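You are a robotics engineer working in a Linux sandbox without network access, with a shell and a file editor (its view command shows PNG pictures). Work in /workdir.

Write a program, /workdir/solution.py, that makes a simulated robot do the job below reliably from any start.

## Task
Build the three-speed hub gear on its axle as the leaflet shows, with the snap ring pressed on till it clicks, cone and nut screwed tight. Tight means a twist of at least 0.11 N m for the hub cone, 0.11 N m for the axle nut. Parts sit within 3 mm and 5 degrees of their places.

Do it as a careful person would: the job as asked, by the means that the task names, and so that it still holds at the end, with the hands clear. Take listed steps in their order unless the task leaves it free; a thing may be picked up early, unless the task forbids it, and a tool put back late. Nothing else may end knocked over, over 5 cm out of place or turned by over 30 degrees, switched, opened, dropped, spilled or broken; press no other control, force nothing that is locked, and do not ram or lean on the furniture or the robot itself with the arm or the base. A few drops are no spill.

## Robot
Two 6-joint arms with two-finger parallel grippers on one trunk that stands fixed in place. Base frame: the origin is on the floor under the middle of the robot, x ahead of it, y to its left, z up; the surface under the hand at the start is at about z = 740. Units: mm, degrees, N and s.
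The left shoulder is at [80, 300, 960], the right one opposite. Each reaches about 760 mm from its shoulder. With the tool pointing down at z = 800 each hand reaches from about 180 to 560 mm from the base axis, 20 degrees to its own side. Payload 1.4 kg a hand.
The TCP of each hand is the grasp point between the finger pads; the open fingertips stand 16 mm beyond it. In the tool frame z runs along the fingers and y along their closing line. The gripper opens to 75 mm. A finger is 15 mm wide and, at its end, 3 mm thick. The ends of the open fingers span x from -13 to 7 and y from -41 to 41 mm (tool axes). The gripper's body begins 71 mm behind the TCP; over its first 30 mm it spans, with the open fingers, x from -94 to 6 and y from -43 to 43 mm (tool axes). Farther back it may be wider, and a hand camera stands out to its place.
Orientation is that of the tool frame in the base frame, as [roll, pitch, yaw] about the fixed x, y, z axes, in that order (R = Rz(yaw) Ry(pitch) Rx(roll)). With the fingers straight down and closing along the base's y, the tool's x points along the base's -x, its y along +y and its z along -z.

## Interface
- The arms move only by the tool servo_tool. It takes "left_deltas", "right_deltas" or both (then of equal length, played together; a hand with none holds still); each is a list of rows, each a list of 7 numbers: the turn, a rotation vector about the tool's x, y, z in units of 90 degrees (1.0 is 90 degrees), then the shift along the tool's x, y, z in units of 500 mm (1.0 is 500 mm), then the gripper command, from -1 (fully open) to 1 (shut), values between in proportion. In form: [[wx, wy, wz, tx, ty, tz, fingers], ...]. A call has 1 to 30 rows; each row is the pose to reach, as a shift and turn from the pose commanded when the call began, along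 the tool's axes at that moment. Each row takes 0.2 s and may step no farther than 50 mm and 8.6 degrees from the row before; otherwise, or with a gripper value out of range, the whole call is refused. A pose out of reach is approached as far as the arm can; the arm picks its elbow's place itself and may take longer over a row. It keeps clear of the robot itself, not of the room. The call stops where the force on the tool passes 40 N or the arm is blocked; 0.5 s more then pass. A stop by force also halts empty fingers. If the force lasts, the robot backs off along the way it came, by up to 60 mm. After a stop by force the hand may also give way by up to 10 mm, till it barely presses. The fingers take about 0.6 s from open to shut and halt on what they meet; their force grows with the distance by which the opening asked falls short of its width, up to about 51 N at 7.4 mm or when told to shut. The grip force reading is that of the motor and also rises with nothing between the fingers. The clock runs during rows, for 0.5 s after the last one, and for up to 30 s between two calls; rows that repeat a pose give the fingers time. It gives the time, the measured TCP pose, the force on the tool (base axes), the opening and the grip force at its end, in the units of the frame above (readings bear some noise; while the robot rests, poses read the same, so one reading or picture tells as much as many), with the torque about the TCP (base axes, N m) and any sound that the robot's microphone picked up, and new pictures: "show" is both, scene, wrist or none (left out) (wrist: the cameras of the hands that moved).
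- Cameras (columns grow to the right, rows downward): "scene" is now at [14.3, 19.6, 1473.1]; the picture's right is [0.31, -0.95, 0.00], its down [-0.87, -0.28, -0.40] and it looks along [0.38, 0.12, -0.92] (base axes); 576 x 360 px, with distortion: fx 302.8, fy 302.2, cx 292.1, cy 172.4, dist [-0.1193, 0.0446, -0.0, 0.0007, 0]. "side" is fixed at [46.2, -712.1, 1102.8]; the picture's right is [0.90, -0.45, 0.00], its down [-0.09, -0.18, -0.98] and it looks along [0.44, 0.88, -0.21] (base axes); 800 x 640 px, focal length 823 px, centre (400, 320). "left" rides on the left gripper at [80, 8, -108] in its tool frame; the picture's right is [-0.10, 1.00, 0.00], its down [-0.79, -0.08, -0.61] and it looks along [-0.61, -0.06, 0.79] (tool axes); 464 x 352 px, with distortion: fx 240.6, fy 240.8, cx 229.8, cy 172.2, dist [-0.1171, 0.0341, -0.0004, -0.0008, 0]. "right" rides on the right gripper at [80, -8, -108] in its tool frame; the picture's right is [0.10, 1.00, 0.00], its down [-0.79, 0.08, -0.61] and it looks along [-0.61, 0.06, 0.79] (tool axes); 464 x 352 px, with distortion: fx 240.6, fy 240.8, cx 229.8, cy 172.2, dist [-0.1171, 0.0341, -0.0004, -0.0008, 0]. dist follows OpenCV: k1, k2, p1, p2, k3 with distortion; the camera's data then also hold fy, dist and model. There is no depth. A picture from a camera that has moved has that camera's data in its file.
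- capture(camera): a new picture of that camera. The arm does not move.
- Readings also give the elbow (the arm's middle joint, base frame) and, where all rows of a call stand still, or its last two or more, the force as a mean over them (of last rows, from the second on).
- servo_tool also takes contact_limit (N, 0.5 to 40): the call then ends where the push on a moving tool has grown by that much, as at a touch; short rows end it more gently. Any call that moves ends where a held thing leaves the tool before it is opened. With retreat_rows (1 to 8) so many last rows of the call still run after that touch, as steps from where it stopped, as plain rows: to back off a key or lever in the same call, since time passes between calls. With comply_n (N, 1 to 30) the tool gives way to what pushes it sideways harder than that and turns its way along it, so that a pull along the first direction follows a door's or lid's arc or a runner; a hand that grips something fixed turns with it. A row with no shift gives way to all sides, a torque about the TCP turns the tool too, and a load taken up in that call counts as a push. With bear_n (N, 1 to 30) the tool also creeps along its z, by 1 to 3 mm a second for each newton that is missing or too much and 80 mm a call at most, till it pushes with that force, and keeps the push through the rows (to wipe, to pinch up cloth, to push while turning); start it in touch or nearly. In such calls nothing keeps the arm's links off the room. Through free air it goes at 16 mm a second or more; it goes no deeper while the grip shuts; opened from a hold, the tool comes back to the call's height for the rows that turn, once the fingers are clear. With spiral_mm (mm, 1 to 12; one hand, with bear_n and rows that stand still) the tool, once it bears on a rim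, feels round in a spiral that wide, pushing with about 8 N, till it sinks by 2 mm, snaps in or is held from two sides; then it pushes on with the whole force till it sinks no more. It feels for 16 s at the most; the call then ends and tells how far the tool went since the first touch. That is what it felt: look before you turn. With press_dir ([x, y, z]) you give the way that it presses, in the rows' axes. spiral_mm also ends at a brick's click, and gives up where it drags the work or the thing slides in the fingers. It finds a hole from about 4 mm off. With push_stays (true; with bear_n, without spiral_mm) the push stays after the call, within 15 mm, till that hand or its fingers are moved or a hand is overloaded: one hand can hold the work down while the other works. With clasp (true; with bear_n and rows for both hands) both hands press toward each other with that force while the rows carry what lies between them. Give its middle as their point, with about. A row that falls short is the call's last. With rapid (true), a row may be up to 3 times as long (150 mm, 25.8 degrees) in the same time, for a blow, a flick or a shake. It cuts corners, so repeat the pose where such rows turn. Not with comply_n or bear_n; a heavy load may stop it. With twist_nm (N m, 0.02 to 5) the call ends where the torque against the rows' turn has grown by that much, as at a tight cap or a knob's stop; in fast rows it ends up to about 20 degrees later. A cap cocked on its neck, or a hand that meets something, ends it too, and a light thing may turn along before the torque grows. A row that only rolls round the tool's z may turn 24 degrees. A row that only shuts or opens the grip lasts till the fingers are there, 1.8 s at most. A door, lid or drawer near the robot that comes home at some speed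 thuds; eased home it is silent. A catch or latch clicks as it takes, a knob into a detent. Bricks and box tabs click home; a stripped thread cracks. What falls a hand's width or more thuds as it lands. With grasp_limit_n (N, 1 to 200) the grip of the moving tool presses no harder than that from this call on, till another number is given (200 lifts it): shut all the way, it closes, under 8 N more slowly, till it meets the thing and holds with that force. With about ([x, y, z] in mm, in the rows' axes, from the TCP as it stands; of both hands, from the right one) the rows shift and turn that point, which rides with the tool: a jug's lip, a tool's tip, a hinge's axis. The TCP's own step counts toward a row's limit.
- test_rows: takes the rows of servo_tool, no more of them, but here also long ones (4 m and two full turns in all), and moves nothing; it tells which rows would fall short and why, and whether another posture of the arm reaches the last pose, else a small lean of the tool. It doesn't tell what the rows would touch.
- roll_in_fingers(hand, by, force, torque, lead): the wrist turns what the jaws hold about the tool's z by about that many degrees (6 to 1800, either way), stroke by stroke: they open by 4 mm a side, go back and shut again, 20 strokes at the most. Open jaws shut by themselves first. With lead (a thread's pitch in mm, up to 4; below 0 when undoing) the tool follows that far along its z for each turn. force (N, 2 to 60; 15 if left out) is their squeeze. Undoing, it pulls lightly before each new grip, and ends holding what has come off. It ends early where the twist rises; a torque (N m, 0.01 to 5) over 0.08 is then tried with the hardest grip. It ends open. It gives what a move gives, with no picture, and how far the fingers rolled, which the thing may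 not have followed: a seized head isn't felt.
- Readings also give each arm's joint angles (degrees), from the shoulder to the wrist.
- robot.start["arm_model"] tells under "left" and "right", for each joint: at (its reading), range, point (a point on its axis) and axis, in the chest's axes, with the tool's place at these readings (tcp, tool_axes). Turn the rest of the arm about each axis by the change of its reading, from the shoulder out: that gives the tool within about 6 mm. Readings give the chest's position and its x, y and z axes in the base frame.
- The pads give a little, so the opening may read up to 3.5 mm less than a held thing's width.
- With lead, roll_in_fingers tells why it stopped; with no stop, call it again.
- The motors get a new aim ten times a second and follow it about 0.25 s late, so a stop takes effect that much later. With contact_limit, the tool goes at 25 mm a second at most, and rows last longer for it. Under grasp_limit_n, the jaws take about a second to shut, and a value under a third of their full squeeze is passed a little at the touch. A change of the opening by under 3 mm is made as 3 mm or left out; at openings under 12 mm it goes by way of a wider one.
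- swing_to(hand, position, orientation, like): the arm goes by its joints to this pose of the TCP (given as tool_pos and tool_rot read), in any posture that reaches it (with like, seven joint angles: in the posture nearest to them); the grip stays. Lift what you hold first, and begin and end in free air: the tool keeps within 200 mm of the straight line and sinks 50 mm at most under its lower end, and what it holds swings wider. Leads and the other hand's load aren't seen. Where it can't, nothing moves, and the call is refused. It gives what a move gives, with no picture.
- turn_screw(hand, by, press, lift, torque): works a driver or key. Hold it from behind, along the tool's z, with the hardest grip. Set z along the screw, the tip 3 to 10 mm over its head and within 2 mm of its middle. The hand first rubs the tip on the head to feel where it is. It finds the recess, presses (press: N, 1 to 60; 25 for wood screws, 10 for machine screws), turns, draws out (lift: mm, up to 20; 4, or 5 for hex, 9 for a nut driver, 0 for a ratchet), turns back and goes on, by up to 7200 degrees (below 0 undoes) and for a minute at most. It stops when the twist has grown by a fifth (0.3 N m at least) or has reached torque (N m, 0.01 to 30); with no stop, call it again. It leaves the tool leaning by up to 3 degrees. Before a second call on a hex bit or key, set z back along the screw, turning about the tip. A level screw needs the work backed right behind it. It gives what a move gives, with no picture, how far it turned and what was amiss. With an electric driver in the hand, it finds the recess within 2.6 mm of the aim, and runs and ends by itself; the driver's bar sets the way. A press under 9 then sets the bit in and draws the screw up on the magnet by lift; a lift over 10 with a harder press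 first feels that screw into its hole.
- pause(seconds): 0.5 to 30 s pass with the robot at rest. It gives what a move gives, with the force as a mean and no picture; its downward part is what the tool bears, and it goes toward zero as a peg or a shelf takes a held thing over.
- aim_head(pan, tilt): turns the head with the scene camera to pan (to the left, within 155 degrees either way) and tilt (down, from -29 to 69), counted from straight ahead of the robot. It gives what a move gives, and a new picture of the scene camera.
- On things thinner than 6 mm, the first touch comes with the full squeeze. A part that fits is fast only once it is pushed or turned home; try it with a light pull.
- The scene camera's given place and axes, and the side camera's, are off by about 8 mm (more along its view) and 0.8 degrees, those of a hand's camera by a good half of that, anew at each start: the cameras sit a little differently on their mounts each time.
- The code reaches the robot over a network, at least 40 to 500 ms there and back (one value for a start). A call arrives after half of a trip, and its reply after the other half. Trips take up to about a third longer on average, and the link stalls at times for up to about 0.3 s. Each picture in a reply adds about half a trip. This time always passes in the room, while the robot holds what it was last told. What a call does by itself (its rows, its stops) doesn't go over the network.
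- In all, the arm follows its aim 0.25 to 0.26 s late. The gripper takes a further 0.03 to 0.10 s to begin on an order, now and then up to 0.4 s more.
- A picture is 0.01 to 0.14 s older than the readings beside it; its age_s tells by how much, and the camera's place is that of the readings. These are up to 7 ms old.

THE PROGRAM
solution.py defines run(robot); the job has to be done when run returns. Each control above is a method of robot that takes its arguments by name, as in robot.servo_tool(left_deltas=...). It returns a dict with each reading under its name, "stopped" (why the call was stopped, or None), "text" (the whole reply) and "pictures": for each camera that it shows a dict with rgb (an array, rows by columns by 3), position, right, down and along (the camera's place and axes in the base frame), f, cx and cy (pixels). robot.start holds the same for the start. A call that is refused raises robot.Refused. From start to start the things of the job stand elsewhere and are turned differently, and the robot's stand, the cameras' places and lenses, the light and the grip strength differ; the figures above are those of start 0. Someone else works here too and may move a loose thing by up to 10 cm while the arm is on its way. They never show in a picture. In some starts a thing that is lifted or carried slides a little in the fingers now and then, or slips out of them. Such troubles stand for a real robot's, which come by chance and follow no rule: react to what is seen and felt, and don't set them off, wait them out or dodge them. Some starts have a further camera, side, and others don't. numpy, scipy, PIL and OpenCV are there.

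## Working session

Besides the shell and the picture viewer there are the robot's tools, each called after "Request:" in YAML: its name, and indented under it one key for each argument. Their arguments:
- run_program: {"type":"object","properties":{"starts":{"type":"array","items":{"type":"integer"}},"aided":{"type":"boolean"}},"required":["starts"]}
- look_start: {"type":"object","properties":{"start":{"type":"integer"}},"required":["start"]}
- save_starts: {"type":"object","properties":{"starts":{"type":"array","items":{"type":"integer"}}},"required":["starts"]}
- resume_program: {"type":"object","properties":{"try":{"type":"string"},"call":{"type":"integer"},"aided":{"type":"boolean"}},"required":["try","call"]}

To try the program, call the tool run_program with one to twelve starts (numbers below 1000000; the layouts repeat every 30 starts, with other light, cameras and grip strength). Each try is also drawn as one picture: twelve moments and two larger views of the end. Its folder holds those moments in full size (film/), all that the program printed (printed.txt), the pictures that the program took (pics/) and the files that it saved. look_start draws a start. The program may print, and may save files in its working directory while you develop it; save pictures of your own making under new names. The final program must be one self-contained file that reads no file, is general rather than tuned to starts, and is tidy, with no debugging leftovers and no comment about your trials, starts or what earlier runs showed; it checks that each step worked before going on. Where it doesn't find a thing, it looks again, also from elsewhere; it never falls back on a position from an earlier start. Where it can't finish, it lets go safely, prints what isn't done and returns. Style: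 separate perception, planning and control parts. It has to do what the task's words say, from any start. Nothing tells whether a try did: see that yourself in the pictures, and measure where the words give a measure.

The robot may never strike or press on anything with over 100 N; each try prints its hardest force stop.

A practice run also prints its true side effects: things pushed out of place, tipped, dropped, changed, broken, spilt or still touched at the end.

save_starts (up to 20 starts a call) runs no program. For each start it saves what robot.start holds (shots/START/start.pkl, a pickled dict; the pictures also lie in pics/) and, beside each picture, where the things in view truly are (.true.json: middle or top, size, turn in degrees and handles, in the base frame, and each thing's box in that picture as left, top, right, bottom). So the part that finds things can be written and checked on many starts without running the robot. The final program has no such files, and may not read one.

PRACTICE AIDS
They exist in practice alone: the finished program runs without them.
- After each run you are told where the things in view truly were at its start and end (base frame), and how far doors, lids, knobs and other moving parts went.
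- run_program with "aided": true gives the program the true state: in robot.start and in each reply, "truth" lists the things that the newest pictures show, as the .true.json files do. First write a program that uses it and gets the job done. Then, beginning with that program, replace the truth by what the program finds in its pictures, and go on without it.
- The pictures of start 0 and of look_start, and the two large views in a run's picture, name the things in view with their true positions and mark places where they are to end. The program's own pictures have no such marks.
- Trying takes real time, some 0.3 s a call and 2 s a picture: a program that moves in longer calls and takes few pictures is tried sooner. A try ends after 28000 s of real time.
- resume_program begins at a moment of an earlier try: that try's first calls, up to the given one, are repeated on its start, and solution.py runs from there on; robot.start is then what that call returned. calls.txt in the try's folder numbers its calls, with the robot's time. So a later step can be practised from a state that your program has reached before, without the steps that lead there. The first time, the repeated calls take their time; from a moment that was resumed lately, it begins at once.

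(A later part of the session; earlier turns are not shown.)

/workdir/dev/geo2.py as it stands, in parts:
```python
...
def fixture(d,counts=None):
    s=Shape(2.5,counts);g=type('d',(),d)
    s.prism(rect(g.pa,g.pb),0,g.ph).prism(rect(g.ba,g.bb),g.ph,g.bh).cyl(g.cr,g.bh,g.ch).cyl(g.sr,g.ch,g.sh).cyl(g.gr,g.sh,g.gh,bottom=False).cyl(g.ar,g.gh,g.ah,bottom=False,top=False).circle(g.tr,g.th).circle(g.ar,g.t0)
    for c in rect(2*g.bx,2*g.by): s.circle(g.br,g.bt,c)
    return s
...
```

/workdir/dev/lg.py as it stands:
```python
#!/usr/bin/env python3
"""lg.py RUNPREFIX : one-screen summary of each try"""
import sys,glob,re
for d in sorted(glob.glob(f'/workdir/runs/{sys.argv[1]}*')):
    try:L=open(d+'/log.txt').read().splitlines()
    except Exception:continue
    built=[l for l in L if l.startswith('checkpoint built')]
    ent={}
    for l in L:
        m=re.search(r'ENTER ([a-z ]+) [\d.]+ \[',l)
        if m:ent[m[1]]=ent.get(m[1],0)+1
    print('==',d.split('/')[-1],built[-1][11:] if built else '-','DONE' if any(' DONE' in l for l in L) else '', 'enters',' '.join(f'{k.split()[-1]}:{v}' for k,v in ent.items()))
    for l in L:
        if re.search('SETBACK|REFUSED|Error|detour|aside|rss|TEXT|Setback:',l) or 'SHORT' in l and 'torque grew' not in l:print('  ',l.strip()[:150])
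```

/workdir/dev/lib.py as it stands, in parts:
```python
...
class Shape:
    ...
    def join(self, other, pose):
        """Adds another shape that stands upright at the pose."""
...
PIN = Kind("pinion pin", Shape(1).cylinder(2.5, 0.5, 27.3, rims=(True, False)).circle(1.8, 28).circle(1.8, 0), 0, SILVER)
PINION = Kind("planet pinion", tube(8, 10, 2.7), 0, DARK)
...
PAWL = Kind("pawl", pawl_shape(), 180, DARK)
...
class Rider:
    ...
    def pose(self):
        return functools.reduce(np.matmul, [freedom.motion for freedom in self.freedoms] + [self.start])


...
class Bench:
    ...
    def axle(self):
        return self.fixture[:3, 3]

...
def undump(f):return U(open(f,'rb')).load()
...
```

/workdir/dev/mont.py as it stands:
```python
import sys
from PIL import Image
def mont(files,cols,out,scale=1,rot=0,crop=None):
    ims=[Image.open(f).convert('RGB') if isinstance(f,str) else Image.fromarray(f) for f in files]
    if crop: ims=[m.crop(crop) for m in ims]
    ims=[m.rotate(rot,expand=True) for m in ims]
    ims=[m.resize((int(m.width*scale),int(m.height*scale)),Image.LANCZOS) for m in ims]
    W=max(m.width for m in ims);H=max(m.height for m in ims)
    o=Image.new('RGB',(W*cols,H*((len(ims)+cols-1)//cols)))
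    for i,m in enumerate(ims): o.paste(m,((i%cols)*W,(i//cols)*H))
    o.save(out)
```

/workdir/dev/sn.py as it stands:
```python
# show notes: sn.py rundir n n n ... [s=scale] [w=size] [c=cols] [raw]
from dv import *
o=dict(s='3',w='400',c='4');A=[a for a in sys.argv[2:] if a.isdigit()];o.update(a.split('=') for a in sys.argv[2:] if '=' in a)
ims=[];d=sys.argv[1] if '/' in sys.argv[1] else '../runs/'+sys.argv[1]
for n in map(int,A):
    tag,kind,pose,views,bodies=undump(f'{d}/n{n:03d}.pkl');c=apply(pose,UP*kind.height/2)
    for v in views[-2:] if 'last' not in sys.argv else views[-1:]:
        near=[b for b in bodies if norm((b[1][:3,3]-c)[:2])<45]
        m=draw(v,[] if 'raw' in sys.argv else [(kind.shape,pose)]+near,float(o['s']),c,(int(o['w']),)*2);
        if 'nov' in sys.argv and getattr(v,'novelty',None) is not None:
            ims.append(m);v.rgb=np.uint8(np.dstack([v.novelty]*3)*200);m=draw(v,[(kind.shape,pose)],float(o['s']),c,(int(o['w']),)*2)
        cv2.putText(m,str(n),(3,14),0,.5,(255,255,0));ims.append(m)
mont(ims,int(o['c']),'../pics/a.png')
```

View /workdir/pics/a.png

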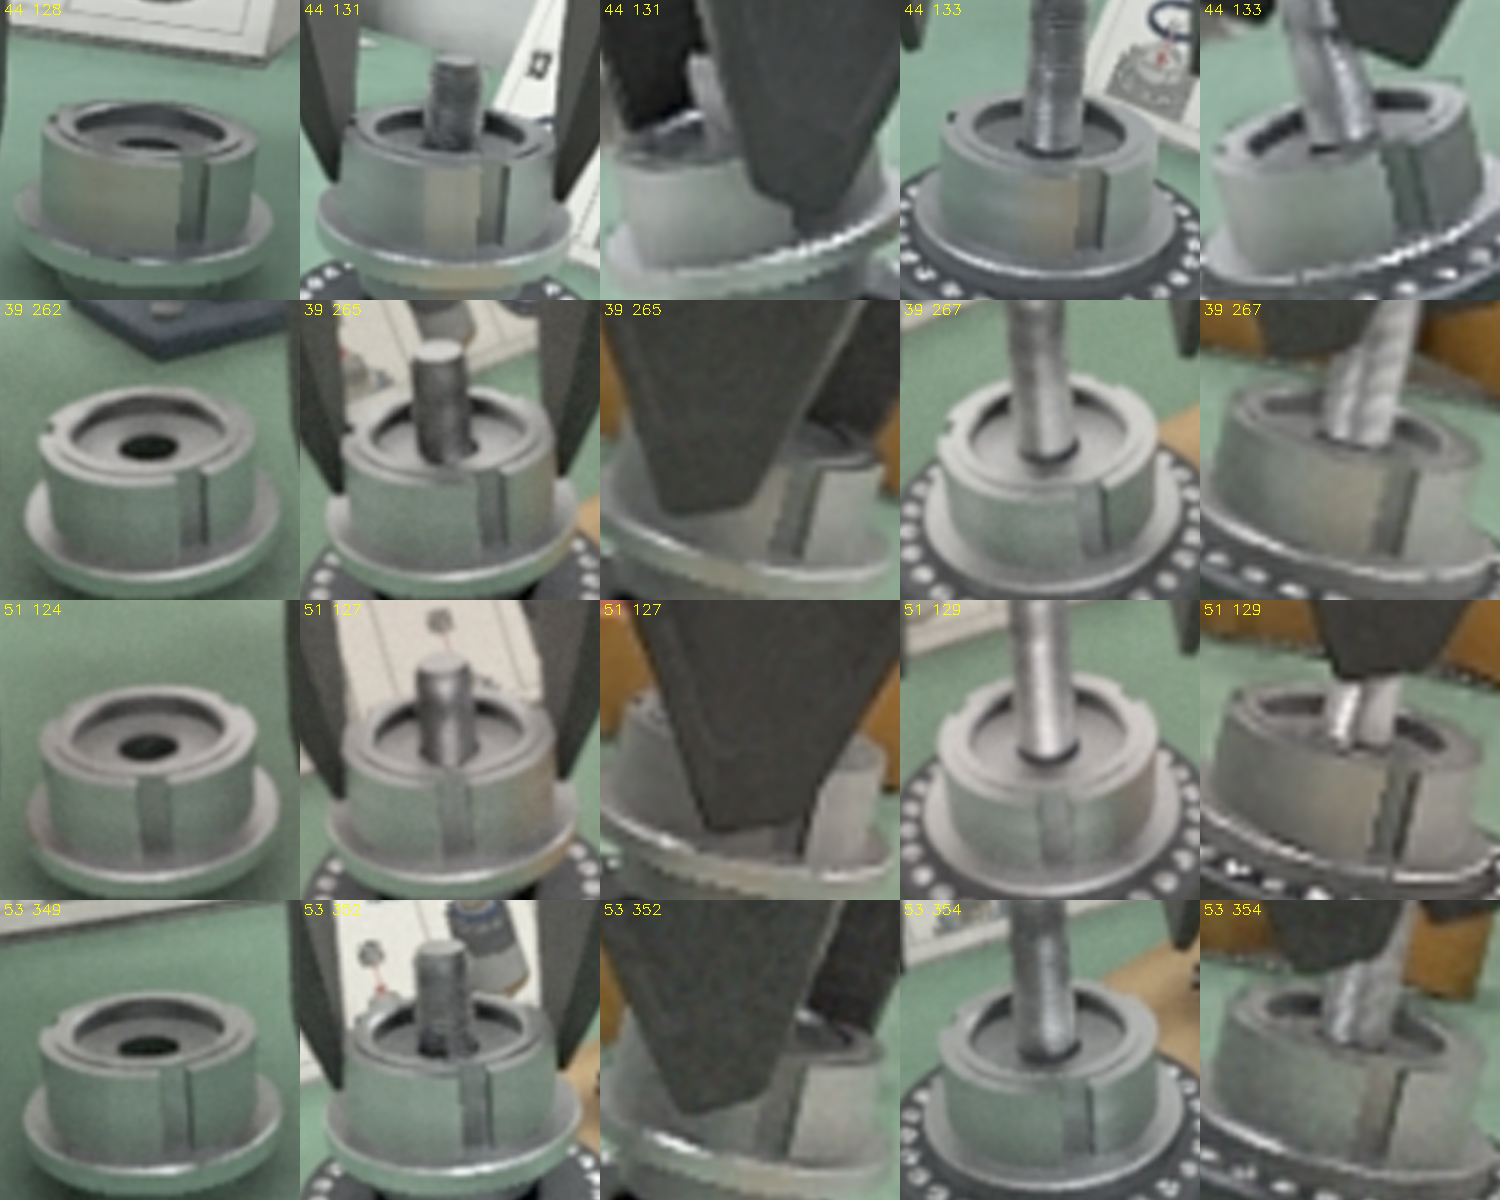

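```bash
cd /workdir; ls runs/057_start49 | grep -v "^[ng][0-9]\|^cp_" ; ls runs/057_start49/film | head -20; grep -n -A14 "way ball race" runs/057_start49/log.txt | head -40 | cut -c1-200; echo; grep -n -A200 "way axle nut" runs/057_start39/log.txt | grep -v "lined\|checkpoint" | head -90 | cut -c1-170
```

```text
calls.txt
film
film.png
log.txt
moves.txt
pics
printed.txt
solution.py
survey.pkl
sweep2316.pkl
sweep245.pkl
sweep2629.pkl
sweep2709.pkl
sweep2789.pkl
sweep2869.pkl
sweep2949.pkl
sweep3029.pkl
sweep3109.pkl
00_0s.png
01_73s.png
02_208s.png
03_438s.png
04_744s.png
05_1130s.png
06_1543s.png
07_2331s.png
08_2721s.png
09_3176s.png
10_3902s.png
11_4551s.png
1006:   c2523 way ball race right 24.0 -1.8 -3.1
1007-[343 c2534] locate ball race 0.42 [ -21.6 -300.8   20.9] tilt [-0.1  0.1] yaw 0.3 [0.42]
1008-   c2534 closing in [ 2.1 -4.4 44.7]
1009-[344 c2538] locate ball race 0.46 [ -19.6 -300.9   19.4] tilt [-0.4 -0.1] yaw 0.9 [0.46]
1010-   c2538 closing in [-1.9 -1.4 17. ]
1011-[345 c2541] locate ball race 0.53 [ -20.8 -300.6   20.4] tilt [-0.3  0.1] yaw 0.9 [0.53]
1012-   c2541 closing in [ 1.1 -1.3 -1.3]
1013-[346 c2544] locate ball race 0.58 [ -20.8 -300.6   20.5] tilt [-0.2  0.1] yaw 0.7 [0.58]
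1014-   c2544 closing in [-0.4  1.3 -0.4]
1015-   c2545 gripped 21.4 23.6
1016-  SHORT 2546 stopped stopped in row 5 (right hand): the held thing left the tool; the commanded pose is now the measured one
1017-   c2546 SETBACK the right arm stopped: stopped in row 5 (right hand): the held thing left the tool; the commanded pose is now the measured one
1018-checkpoint setback2546 call 2546 t 2613
1019-checkpoint recovered2629 call 2629 t 2662
1020-   c2629 SETBACK the ball race was not found

947:   c2886 way axle nut left 23.0 3.2 2.2
948-[305 c2895] locate axle nut 0.74 [-110.    10.1   -0.1] tilt [ 0.1 -0.1] yaw 23.3 [0.74]
949-   c2895 closing in [-1.5  0.5 44.3]
950-[306 c2899] locate axle nut 0.72 [-110.2   10.1    0.2] tilt [ 0.1 -0.2] yaw 23.2 [0.72]
951-   c2899 closing in [ 0.9 -0.2 16.2]
952-[307 c2902] locate axle nut 0.7 [-110.1   10.2   -0. ] tilt [ 0.  -0.2] yaw 23.0 [0.7]
953-   c2902 closing in [ 0.3 -0.4  0.1]
954-   c2903 gripped 16.0 17
955-[308 c2914] gauge axle nut 0.74 [  1.   -0.2 159.4] tilt [ 0.8 -0.4] yaw 32.1 | [0.65 0.74] 0.86 [ 5.4 -0.1 19.3]
956-   c2914 hold [ 5.4 -0.1 19.3] [ 5.2  0.  19.6]
959-   c2916 ENTER axle nut 146.7 [-1.2 -0.2 -1.4] [-1.3, 0.9, 6.0]
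960-[309 c2919] gauge axle nut 0.76 [ -0.6   1.  147.1] tilt [-1.  -0.3] yaw 32.6 | [0.63 0.76] 0.89 [ 5.4 -0.1 19.3]
961-[310 c2923] gauge axle nut 0.76 [ -1.3   0.9 153.6] tilt [-0.3  0.2] yaw 32.3 | [0.64 0.76] 0.88 [ 5.3 -0.1 19.4]
965-   c2927 ENTER axle nut 146.7 [-0.1 -0.8 -0.4] [-2.2, 1.5, 3.8]
966-[311 c2931] gauge axle nut 0.75 [ -2.1   1.  152.2] tilt [0.  0.1] yaw 31.9 | [0.64 0.75] 0.9 [ 5.3 -0.1 19.4]
968-   c2933 ENTER axle nut 146.7 [-2.   0.3 -1.1] [0.5, -0.7, 10.7]
969-[312 c2937] gauge axle nut 0.74 [ -2.5   1.4 150.8] tilt [0.1 0.4] yaw 31.3 | [0.63 0.74] 0.9 [ 5.2 -0.1 19.4]
971-   c2939 ENTER axle nut 146.7 [-1.6 -0.3  0.7] [1.0, -0.7, 12.2]
972-[313 c2943] gauge axle nut 0.72 [ -1.8   0.5 150. ] tilt [ 0.7 -0.2] yaw 31.8 | [0.64 0.72] 0.86 [ 5.4 -0.2 19.3]
974-   c2945 ENTER axle nut 146.7 [-0.3  0.4 -0.6] [4.2, -2.0, 7.4]
975-[314 c2949] gauge axle nut 0.75 [ -2.7   2.2 153.3] tilt [-0.2 -1. ] yaw 31.5 | [0.64 0.75] 0.88 [ 5.2 -0.2 19.5]
978-   c2952 ENTER axle nut 146.7 [-2.6 -0.  -1. ] [0.5, -1.0, 5.6]
979-[315 c2956] gauge axle nut 0.75 [ -2.6   1.9 150.8] tilt [-0.1 -0.1] yaw 31.3 | [0.64 0.75] 0.9 [ 5.3 -0.2 19.4]
981-   c2958 ENTER axle nut 146.7 [-1.2  0.4 -1.6] [1.7, -0.4, 10.3]
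982-[316 c2961] gauge axle nut 0.73 [ -0.5   1.2 147.1] tilt [-0.1  0.2] yaw 31.4 | [0.64 0.73] 0.87 [ 5.3 -0.2 19.4]
983-[317 c2965] gauge axle nut 0.76 [ -2.1   1.2 149.3] tilt [ 0.8 -0.2] yaw 32.2 | [0.64 0.76] 0.88 [ 5.3 -0.1 19.3]
986-   c2968 ENTER axle nut 146.7 [-1.1 -1.5 -1.3] [1.6, -0.6, 7.5]
987-[318 c2971] gauge axle nut 0.73 [ -1.3  -0.3 147.2] tilt [-0.4  0.1] yaw 32.8 | [0.64 0.73] 0.91 [ 5.3 -0.1 19.3]
988-[319 c2975] gauge axle nut 0.74 [ -2.1   1.  153.5] tilt [-0.2  0.1] yaw 32.5 | [0.64 0.74] 0.88 [ 5.2 -0.2 19.5]
990-   c2977 ENTER axle nut 146.7 [-1.1  0.6 -1.4] [0.6, -0.5, 12.4]
991-[320 c2980] gauge axle nut 0.74 [ -0.4   1.4 147. ] tilt [-0.3 -0.1] yaw 32.9 | [0.64 0.74] 0.9 [ 5.3 -0.2 19.4]
992-[321 c2984] gauge axle nut 0.72 [ -4.8   3.6 147.3] tilt [ 1.1 -0.6] yaw 33.0 | [0.62 0.72] 0.91 [ 5.2 -0.1 19.5]
994-   c2986 ENTER axle nut 146.7 [-1.1  0.1 -0.7] [1.8, -0.9, 6.8]
995-[322 c2990] gauge axle nut 0.78 [ -2.3   2.1 152.6] tilt [-0.3 -0.3] yaw 33.1 | [0.64 0.78] 0.88 [ 5.3 -0.1 19.4]
999-   c2994 ENTER axle nut 146.7 [-1.6  0.7 -1.6] [0.2, -1.0, 10.9]
1000-[323 c2997] gauge axle nut 0.77 [ -1.    1.1 147. ] tilt [-0.3 -0.1] yaw 33.7 | [0.64 0.77] 0.89 [ 5.3 -0.1 19.4]
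1001-[324 c3001] gauge axle nut 0.75 [ -2.1   1.9 149.8] tilt [-0.1 -0.2] yaw 34.2 | [0.63 0.75] 0.88 [ 5.3 -0.1 19.3]
1004-   c3004 ENTER axle nut 146.7 [-0.8 -0.8 -1.9] [1.5, -0.2, 9.0]
1005-[325 c3007] gauge axle nut 0.74 [ -0.8  -0.3 147.1] tilt [-0.2  0.2] yaw 34.8 | [0.64 0.74] 0.88 [ 5.4 -0.1 19.2]
1006-[326 c3011] gauge axle nut 0.74 [ -0.9   0.4 151.3] tilt [ 0.3 -0.4] yaw 35.4 | [0.65 0.74] 0.85 [ 5.3 -0.  19.2]
1008-   c3013 ENTER axle nut 146.7 [ 0.1  0.1 -1.2] [-0.4, 0.3, 4.2]
1009-[327 c3017] gauge axle nut 0.78 [ -2.4   1.9 152.8] tilt [ 0.1 -0.1] yaw 35.5 | [0.64 0.78] 0.88 [ 5.4 -0.  19.3]
1012-   c3020 ENTER axle nut 146.7 [-2.2 -0.1 -1.9] [2.5, -0.6, 7.9]
1013-[328 c3023] gauge axle nut 0.75 [ -1.9   0.9 147.1] tilt [-0.5  0.1] yaw 35.7 | [0.64 0.75] 0.92 [ 5.4 -0.  19.3]
1014-[329 c3027] gauge axle nut 0.75 [ -1.7   1.6 149.8] tilt [ 0.1 -0.2] yaw 35.8 | [0.64 0.75] 0.86 [ 5.4 -0.1 19.2]
1016-   c3029 ENTER axle nut 146.7 [-0.8  1.4 -2.3] [0.0, -0.8, 11.9]
1017-[330 c3032] gauge axle nut 0.75 [  0.1   1.5 147. ] tilt [-0.3  0.4] yaw 35.7 | [0.64 0.75] 0.85 [ 5.3 -0.1 19.4]
1018-[331 c3036] gauge axle nut 0.73 [ -2.2   1.2 147.6] tilt [ 0.  -0.5] yaw 35.9 | [0.64 0.73] 0.91 [ 5.3 -0.  19.3]
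1020-   c3038 ENTER axle nut 146.7 [-0.6 -1.3 -2. ] [0.3, 0.6, 12.0]
1021-[332 c3041] gauge axle nut 0.76 [ -0.6  -1.1 147. ] tilt [-0.3  0.7] yaw 35.9 | [0.64 0.76] 0.87 [ 5.3 -0.1 19.3]
1022-   c3041 SETBACK the axle nut does not go in
1025-[333 c3052] gauge axle nut 0.76 [ -0.1  -0.2 159.1] tilt [ 0.4 -0.8] yaw 31.8 | [0.64 0.76] 0.84 [ 5.3 -0.  19.2]
1026-   c3052 hold [ 5.3 -0.  19.2] [ 5.1  0.  19.7]
1030-   c3055 ENTER axle nut 146.7 [-0.2 -0.6 -0.9] [3.2, -1.2, 5.3]
1031-[334 c3059] gauge axle nut 0.75 [ -2.1   0.4 153.2] tilt [-0.   0.3] yaw 31.1 | [0.64 0.75] 0.86 [ 5.2 -0.1 19.4]
1035-   c3063 ENTER axle nut 146.7 [-1.  -0.1 -1.2] [1.0, -1.3, 10.6]
1036-[335 c3066] gauge axle nut 0.73 [ -0.7   0.7 147. ] tilt [-0.3  0. ] yaw 30.7 | [0.64 0.73] 0.85 [ 5.3 -0.1 19.3]
1037-[336 c3070] gauge axle nut 0.75 [ -2.3   1.5 149.4] tilt [0.5 0. ] yaw 31.1 | [0.63 0.75] 0.89 [ 5.4 -0.1 19.2]
1039-   c3072 ENTER axle nut 146.7 [-0.4  0.6 -1.5] [-5.2, 2.7, 2.2]
1040-[337 c3075] gauge axle nut 0.73 [ -0.5   0.3 147.2] tilt [-0.6  0.1] yaw 31.0 | [0.64 0.73] 0.86 [ 5.4 -0.  19.1]
1041-[338 c3079] gauge axle nut 0.76 [ -1.9   0.3 154.5] tilt [-0.3  0.2] yaw 30.1 | [0.64 0.76] 0.86 [ 5.2 -0.1 19.4]
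1043-   c3081 ENTER axle nut 146.7 [-1.2 -0.3 -1.8] [1.2, 0.5, 12.2]
1044-[339 c3084] gauge axle nut 0.73 [ -1.1   0.2 147. ] tilt [-0.6 -0.4] yaw 30.2 | [0.64 0.73] 0.86 [ 5.3 -0.1 19.4]
1045-[340 c3088] gauge axle nut 0.75 [ -2.    0.6 150.2] tilt [ 0.4 -0.1] yaw 31.0 | [0.64 0.75] 0.89 [ 5.3 -0.2 19.2]
1047-   c3090 ENTER axle nut 146.7 [ 1.3 -0.1 -3.1] [-0.3, 0.1, 1.8]
1048-[341 c3093] gauge axle nut 0.7 [  0.9  -0.6 143.3] tilt [-0.1 -0.1] yaw 31.6 | [0.64 0.7 ] 0.92 [ 5.4 -0.1 19.1]
1049-   c3094 SEAT axle nut [ 1.1 -0.4 -2.8] [1.0, -1.4, 10.6]
1050-   c3097 screw left 26 -90.2 29.8
1051-[342 c3111] gauge axle nut 0.68 [  1.1  -0.7 142.1] tilt [ 0.3 -0.1] yaw 31.7 | [0.64 0.68] 0.82 
1052-   c3113 wrung False -119.7 16.0
1053-   c3118 wrung False -118.0 16.0
1054-   c3123 wrung False -117.7 15.8
1055-   c3128 wrung False -118.4 16.0
1056-[343 c3134] gauge axle nut 0.7 [  1.   -0.8 140.9] tilt [ 0.2 -0.1] yaw -90.2 | [0.63 0.7 ] 0.78 
1057-   c3136 wrung False -118.2 16.0
1058-   c3141 wrung False -118.1 16.0
1059-   c3146 wrung False -117.9 16.0
1060-   c3151 wrung False -118.2 15.8
1061-[344 c3157] gauge axle nut 0.7 [  0.7  -1.  139.7] tilt [ 0.2 -0.1] yaw -90.8 | [0.64 0.7 ] 0.8 
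1062-   c3159 wrung False -117.9 15.8
1063-   c3164 wrung False -118.1 16.0
1064-   c3169 wrung False -118.2 16.0
1065-   c3174 wrung False -118.1 16.0
1066-[345 c3180] gauge axle nut 0.73 [  0.8  -1.  138.3] tilt [ 0.1 -0.1] yaw -89.9 | [0.63 0.73] 0.79 
1067-   c3182 wrung False -118.2 16.0
1068-   c3187 wrung False -118.2 16.0
1069-   c3192 wrung False -118.1 16.0
1070-   c3197 wrung False -118.3 16.0
1071-[346 c3203] gauge axle nut 0.7 [  0.9  -0.9 136.8] tilt [0.4 0.1] yaw -91.8 | [0.64 0.7 ] 0.83 
1072-   c3205 wrung False -118.5 16.0
```

```bash
cd /workdir/dev; rm -f ../pics/a.png; OMP_NUM_THREADS=1 python sn.py 057_start39 310 330 341 342 s=6 w=400 c=4; grep -n "gauge \(ball race\|hub cone\|snap ring\|gear ring\|ball ring\|planet cage\).*\] 0\.[0-9]*  " ../runs/057_start39/log.txt | cut -c1-150 | awk 'NR<12'; cat > /tmp/v2.py <<'E'
from dv import *
for s in 39,51,53:
    c,h=undump(f'../runs/057_start{s}/cp_built19.pkl');b=h.bench
    print(s,'tilt',b.fixture[:2,2]*146.7)
    print(' '.join(f'{p.kind.name.split()[-1]}{(p.pose[:2,3]-b.axle[:2]).round(1)}' for p in b.built if p.kind not in(PIN,PINION,PAWL)))
E
OMP_NUM_THREADS=1 PYTHONPATH=.:$PYTHONPATH python /tmp/v2.py
```

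```text
39 tilt [0. 0.]
axle[0. 0.] cage[0.4 0.2] plate[0.6 0.1] clutch[-0.2  0.2] ring[0.6 0. ] spring[-0.3  0.6] ring[ 0.9 -0.7] driver[ 0.5 -0.7] sprocket[ 0.  -0.7] ring[ 0.5 -0.6] race[ 0.1 -1.1] cone[ 1.  -0.5]
51 tilt [0. 0.]
axle[0. 0.] cage[0.5 0.1] plate[0.5 0.4] clutch[-0. -0.] ring[0.2 0.1] spring[ 0.1 -0.4] ring[ 1.1 -0.1] driver[ 0.9 -0.4] sprocket[ 1.1 -0.7] ring[ 1.  -0.2] race[ 1.1 -0.6] cone[ 0.6 -0.7]
53 tilt [0. 0.]
axle[0. 0.] cage[0.2 0.5] plate[0.1 0.3] clutch[-0.1 -0. ] ring[-0.8 -0.2] spring[-0.2  0.5] ring[-0.5  0.5] driver[0.3 0.4] sprocket[0.3 0.9] ring[-0.3  0.5] race[-0.9  0.3] cone[ 0.  -0.3]
```

View /workdir/pics/a.png

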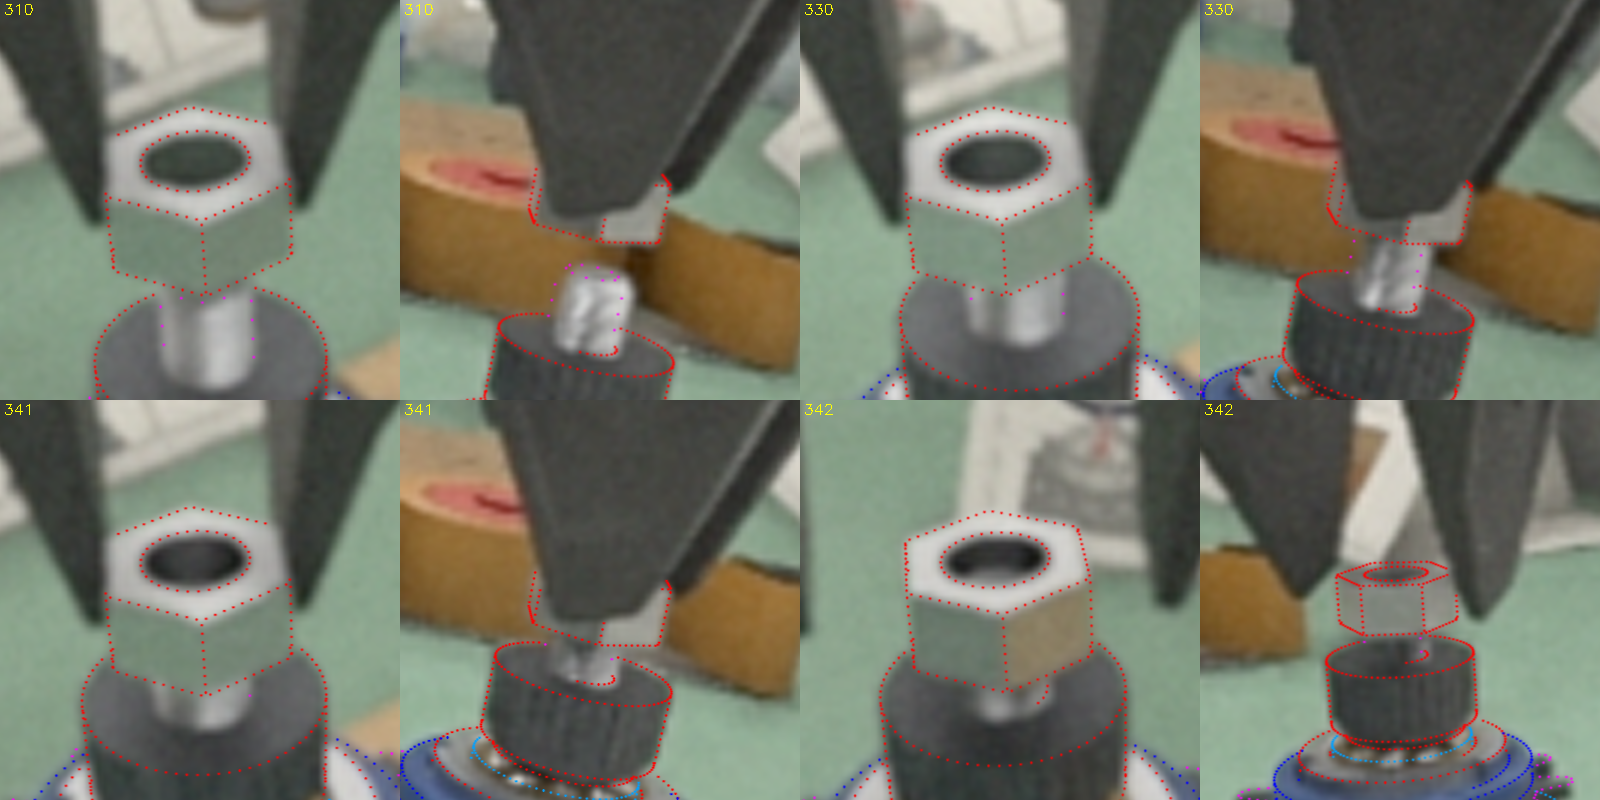

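```bash
cd /workdir; grep -n "pawl" runs/057_start44/log.txt | grep -v locate | cut -d: -f2- | cut -c1-185 | head -44; echo; sed -n '/c28[2-8]/p' runs/057_start39/log.txt | cut -c1-200 | tail -14
```

```text
   c146 stock pawl 0.3 [342.6  94.7 747. ] False 157.5 False
   c146 stock pawl 0.2 [528.7  28.7 747. ] False 135.0 False
   c789 way pawl right 44.0 13.3 -1.7
   c804 way pawl right 44.0 13.3 -2.8
[84 c833] gauge pawl 0.68 [-15.  -10.4 157.1] tilt [0.7 0.7] yaw 121.3 | [0.68 0.76 0.68] 0.94 [ 9.4 -0.  23. ] [ -0.3  -1.2  47.  121.1]
[85 c839] gauge pawl 0.52 [-17.4 -12.2  89.8] tilt [0.  0.2] yaw 121.3 | [0.71 0.73 0.52] 0.79 [10.  -0.1 23.1] [ -0.3  -1.1  46.9 121.3]
   c841 ENTER pawl 87.4 [-0.4 -0.1 -3.7] [-0.7, -0.7, 2.6]
[86 c844] gauge pawl 0.49 [-16.1  -9.9  84.4] tilt [-0.1  0.3] yaw 121.3 | [0.7  0.72 0.49] 0.83 [ 9.4 -0.2 22.7] [ -0.3  -1.   46.8 120.3]
   c845 SEAT pawl [ 0.1 -0.5  0.4] [-1.3, -0.6, 2.7]
[87 c851] gauge pawl 0.5 [-15.5 -10.3  81.2] tilt [ 0.6 -0.5] yaw 121.9 | [0.7  0.73 0.5 ] 0.95  [ -0.3  -1.   46.8 122.1]
   c852 way pawl right 38.0 10.1 1.4
   c873 way pawl right 38.0 10.1 -1.4
[91 c901] gauge pawl 0.72 [ -7.3 -18.2 158. ] tilt [0.1 0.3] yaw 153.6 | [0.7  0.74 0.72] 0.91 [ 8.3 -0.  24.8] [ -0.6  -0.7  47.2 -28.4]
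[92 c907] gauge pawl 0.42 [-10.3 -20.9  89.2] tilt [0.5 0.1] yaw 151.5 | [0.72 0.71 0.42] 0.92 [ 9.2 -0.  25.4] [ -0.3  -0.7  46.8 -27.9]
   c911 ENTER pawl 87.4 [ 0.3  0.2 -1.2] [-0.5, 0.0, 2.1]
[93 c914] gauge pawl 0.51 [ -9.  -14.7  87.4] tilt [-0.5 -0.5] yaw 151.8 | [0.72 0.68 0.51] 0.89 [ 8.1 -0.1 24.6] [ -0.3  -0.6  46.7 -28. ]
[94 c918] gauge pawl 0.5 [-11.5 -17.7  90.8] tilt [0.1 0.2] yaw 151.7 | [0.73 0.7  0.5 ] 0.93 [ 8.5 -0.2 24.6] [ -0.4  -0.7  46.8 -27.6]
   c923 ENTER pawl 87.4 [-0.6  0.1 -2.6] [-1.0, -0.9, 0.4]
[95 c926] gauge pawl 0.51 [ -8.5 -15.9  87.2] tilt [-0.1  0.5] yaw 152.6 | [0.73 0.7  0.51] 0.87 [ 7.7 -0.2 23.9] [ -0.4  -0.6  46.8 -28. ]
[96 c930] gauge pawl 0.55 [-10.  -17.5  92.5] tilt [0.5 1.5] yaw 151.4 | [0.72 0.72 0.55] 0.83 [ 8.3 -0.1 24.3] [ -0.6  -0.5  46.9 -28.2]
   c936 ENTER pawl 87.4 [ 0.2  0.5 -1.7] [0.4, -0.9, 4.0]
[97 c939] gauge pawl 0.57 [ -9.2 -15.7  87. ] tilt [-0.3 -1.5] yaw 152.1 | [0.72 0.69 0.57] 0.89 [ 7.7 -0.2 23.9] [ -0.4  -0.7  46.7 -28.8]
[98 c943] gauge pawl 0.57 [-10.6 -18.9  90.4] tilt [-0.  -0.1] yaw 151.3 | [0.7  0.73 0.57] 0.84 [ 8.3 -0.2 24.4] [ -0.5  -0.4  46.9 -28.3]
   c945 ENTER pawl 87.4 [-0.6 -0.4 -2.2] [-2.8, -2.5, 4.0]
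[99 c948] gauge pawl 0.52 [ -8.  -15.9  87.1] tilt [ 0.4 -0.3] yaw 151.9 | [0.69 0.69 0.52] 0.89 [ 8.  -0.1 24.4] [ -0.3  -0.5  46.7 -28.1]
[100 c952] gauge pawl 0.53 [ -8.6 -16.7  90.8] tilt [ 0.6 -0.1] yaw 152.0 | [0.71 0.71 0.53] 0.88 [ 8.  -0.1 24.4] [ -0.3  -0.6  46.7 -27.9]
   c956 ENTER pawl 87.4 [ 1.9 -0.5 -1.4] [-2.6, -2.4, 1.7]
[101 c959] gauge pawl 0.42 [ -7.6 -14.4  87.3] tilt [-0.8 -0.4] yaw 152.2 | [0.71 0.69 0.42] 0.86 [ 9.2 -0.1 24.3] [ -0.3  -0.7  46.8 -27.9]
[102 c963] gauge pawl 0.54 [-10.5 -17.6  92.2] tilt [0.1 0.4] yaw 152.3 | [0.72 0.71 0.54] 0.89 [ 8.7 -0.2 24.3] [ -0.3  -0.8  46.8 -27.8]
   c968 ENTER pawl 87.4 [-1.7 -0.3 -1.4] [0.1, 0.5, 1.6]
[103 c971] gauge pawl 0.52 [ -8.7 -16.5  87.1] tilt [-0.6  0. ] yaw 152.0 | [0.72 0.72 0.52] 0.93 [ 8.4 -0.2 24.8] [ -0.4  -0.6  46.8 -27.9]
[104 c975] gauge pawl 0.55 [ -9.8 -17.5  91.8] tilt [0.2 0.5] yaw 151.9 | [0.73 0.71 0.55] 0.9 [ 8.9 -0.2 24.5] [ -0.3  -0.6  46.8 -27.7]
   c978 ENTER pawl 87.4 [ 1.   1.2 -1.6] [-1.6, -2.0, 1.3]
[105 c981] gauge pawl 0.47 [ -8.2 -14.2  87. ] tilt [-0.6 -0.5] yaw 152.6 | [0.7  0.71 0.47] 0.93 [ 8.8 -0.2 24.8] [ -0.3  -0.6  46.7 -27.9]
[106 c985] gauge pawl 0.54 [ -8.8 -16.   91. ] tilt [0.2 0.6] yaw 152.5 | [0.73 0.72 0.54] 0.9 [ 9.3 -0.2 24.9] [ -0.3  -0.6  46.8 -27.5]
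   c988 ENTER pawl 87.4 [ 0.4 -1.  -2.4] [-1.1, -0.6, 1.7]
[107 c991] gauge pawl 0.4 [ -6.8 -15.3  86.8] tilt [-0.3 -0.6] yaw 152.7 | [0.69 0.71 0.4 ] 0.92 [ 9.  -0.1 25. ] [ -0.3  -0.6  46.7 -28. ]
[108 c995] gauge pawl 0.56 [ -7.3 -18.4  91.5] tilt [-0.   0.1] yaw 151.9 | [0.71 0.71 0.56] 0.9 [ 9.4 -0.2 25.2] [ -0.3  -0.6  46.9 -27.4]
   c998 ENTER pawl 87.4 [ 0.4 -0.7 -2.6] [0.0, 0.3, 0.8]
[109 c1001] gauge pawl 0.33 [ -6.7 -15.3  87. ] tilt [-0.3 -0.4] yaw 152.6 | [0.69 0.71 0.33] 0.91 [ 8.9 -0.1 24.8] [ -0.3  -0.6  46.9 -27.4]
   c1019 way pawl right 44.0 0.1 0.3
   c1028 way pawl left 44.0 -6.2 0.3
[114 c1068] gauge pawl 0.59 [-16.6  -0.3 159.2] tilt [1.3 0.1] yaw -96.7 | [0.71 0.74 0.59] 0.97 [ 7.9 -0.2 23.6] [ -0.8   0.2  46.8 -96.4]
[115 c1074] gauge pawl 0.59 [-20.8   2.2  90.8] tilt [-0.8 -0.6] yaw -96.7 | [0.71 0.69 0.59] 0.72 [ 7.9 -0.1 23.5] [ -1.    0.3  47.  -97.2]

[301 c2853] gauge hub cone 0.58 [  1.   -0.5 122.1] tilt [-0.1 -0.8] yaw 14.2 | [0.61 0.58] 0.8 
   c2854 detour axle nut left 48.0 -25.6 [388.1  57.8 757.7] 0.0 33
[302 c2866] locate axle nut 0.6 [191.4 121.7   1.8] tilt [0.1 0. ] yaw 28.6 [0.6]
   c2866 closing in [ 3.4  4.9 41.1]
[303 c2870] locate axle nut 0.4 [195.2 119.6   0.4] tilt [0.2 0.1] yaw 27.3 [0.4]
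   c2870 closing in [-4.6  0.2 17.7]
[304 c2873] locate axle nut 0.41 [195.2 119.8   0.4] tilt [ 0.2 -0. ] yaw 30.1 [0.41]
   c2873 closing in [ 0.3  0.3 -0.4]
   c2874 gripped 16.0 17
   c2880 down 3.0 [-0.5 -0.3  3.5]
   c2881 down 2.0 [-0.4 -0.7  3.1]
   c2882 down 1.0 [-0.  -1.1  1.7]
   c2883 down 0.0 [ 1.  -1.6  1.8]
   c2886 way axle nut left 23.0 3.2 2.2
```

```bash
cd /workdir; python dev/lg.py 057 | grep "^==" ; grep -n "forearm\|leant" -r runs/057_start39/printed.txt runs/057_start39/log.txt | cut -c1-300; sed -n 2838,2848p runs/057_start39/calls.txt | cut -c1-200
```

```text
== 057_start39 built20 call 3227 t 3481 DONE enters cage:2 pin:8 pinion:3 plate:59 clutch:2 ring:2 spring:1 pawl:7 ring:1 driver:2 sprocket:1 ring:1 race:1 cone:5 nut:21
== 057_start41 built7 call 611 t 607  enters cage:2 pin:3 pinion:3 plate:136
== 057_start43 built7 call 534 t 619  enters cage:2 pin:3 pinion:3
== 057_start44 built15 call 1202 t 1380  enters cage:2 pin:3 pinion:3 plate:2 clutch:1 ring:2 spring:1 pawl:11 ring:1 driver:2 sprocket:8
== 057_start46 built7 call 573 t 631  enters cage:2 pin:3 pinion:3
== 057_start49 built17 call 2523 t 2598  enters cage:2 pin:4 pinion:3 plate:103 clutch:1 ring:2 spring:1 pawl:2 ring:1 driver:2 sprocket:1 ring:1
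== 057_start51 built20 call 1675 t 1716 DONE enters cage:2 pin:3 pinion:3 plate:3 clutch:1 ring:2 spring:1 pawl:2 ring:1 driver:2 sprocket:1 ring:1 race:1 cone:1 nut:1
== 057_start53 built20 call 2925 t 3129 DONE enters cage:4 pin:6 pinion:3 plate:116 clutch:1 ring:2 spring:1 pawl:2 ring:1 driver:2 sprocket:3 ring:1 race:1 cone:1 nut:2
runs/057_start39/log.txt:930:  TEXT 2845 the left forearm leant on something, up to 4 N
2838 4808.1 s servo_tool
2839 4815.0 s servo_tool
2840 4816.7 s servo_tool
2841 4818.4 s servo_tool
2842 4826.1 s servo_tool
2843 4827.4 s servo_tool
2844 4829.2 s servo_tool
2845 4835.3 s servo_tool
2846 4837.1 s servo_tool
2847 4842.9 s servo_tool
2848 4844.2 s servo_tool
```

```bash
cd /workdir; sed -n 915,936p runs/057_start39/log.txt | cut -c1-200; grep -n -A14 "^\[109 " runs/057_start44/log.txt | cut -c1-180; cd dev; rm -f ../pics/a.png; OMP_NUM_THREADS=1 python sn.py 057_start44 93 95 99 103 107 109 s=8 w=400 c=4
```

```text
   c2757 screw left 42 -105.2 44.8
[298 c2771] gauge hub cone 0.6 [  0.8  -0.7 125.9] tilt [-0.1 -0.4] yaw -15.7 | [0.61 0.6 ] 0.84 
   c2774 wrung False -147.6 22.0
   c2781 wrung False -147.4 23.5
   c2788 wrung False -147.1 23.5
   c2795 wrung False -147.5 22.0
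[299 c2802] gauge hub cone 0.58 [  0.9  -0.7 124.5] tilt [-0.2 -0.6] yaw -104.6 | [0.62 0.58] 0.82 
   c2805 wrung False -147.6 23.2
   c2812 wrung False -147.5 23.8
   c2819 wrung False -147.5 22.0
   c2826 wrung False -147.4 23.2
[300 c2833] gauge hub cone 0.59 [  0.9  -0.7 122.7] tilt [-0.1 -0.7] yaw -104.5 | [0.61 0.59] 0.83 
   c2836 wrung False -147.4 23.8
  SHORT 2842 stopped stopped in row 26 (left hand): the torque grew by the amount asked; the commanded pose is now the measured one
   c2842 wrung True -108.8 22.0
  TEXT 2845 the left forearm leant on something, up to 4 N
  SHORT 2847 stopped stopped in row 19 (left hand): the torque grew by the amount asked; the commanded pose is now the measured one
   c2847 wrung True -29.7 22.2
[301 c2853] gauge hub cone 0.58 [  1.   -0.5 122.1] tilt [-0.1 -0.8] yaw 14.2 | [0.61 0.58] 0.8 
checkpoint built19 call 2854 t 2998
   c2854 detour axle nut left 48.0 -25.6 [388.1  57.8 757.7] 0.0 33
[302 c2866] locate axle nut 0.6 [191.4 121.7   1.8] tilt [0.1 0. ] yaw 28.6 [0.6]
361:[109 c1001] gauge pawl 0.33 [ -6.7 -15.3  87. ] tilt [-0.3 -0.4] yaw 152.6 | [0.69 0.71 0.33] 0.91 [ 8.9 -0.1 24.8] [ -0.3  -0.6  46.9 -27.4]
362-   c1001 SETBACK the parts at the axle do not look as they should
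363-checkpoint setback1001 call 1001 t 1182
364-   c1002 aside 41.5 [-0.7 -0.  -0.7]
365-   c1008 down 3.0 [-0.1 -0.7  3.6]
366-   c1009 down 2.0 [-0.7 -1.3  0.6]
367-   c1010 down 1.0 [-0.9 -1.2  0. ]
368-   c1011 down 0.0 [-1.  -0.8 -0.5]
369-   c1012 down -1.0 [-1.6 -0.9 -2.4]
370-   c1013 down -2.0 [-0.7 -0.4 -2.8]
371-   c1014 down -3.0 [ 0.2  0.7 -3.3]
372-   c1015 down -4.0 [ 0.3  0.6 -3.3]
373-   c1016 down -5.0 [ 1.2  1.9 -3.7]
374-checkpoint recovered1019 call 1019 t 1198
375-   c1019 way pawl right 44.0 0.1 0.3
```

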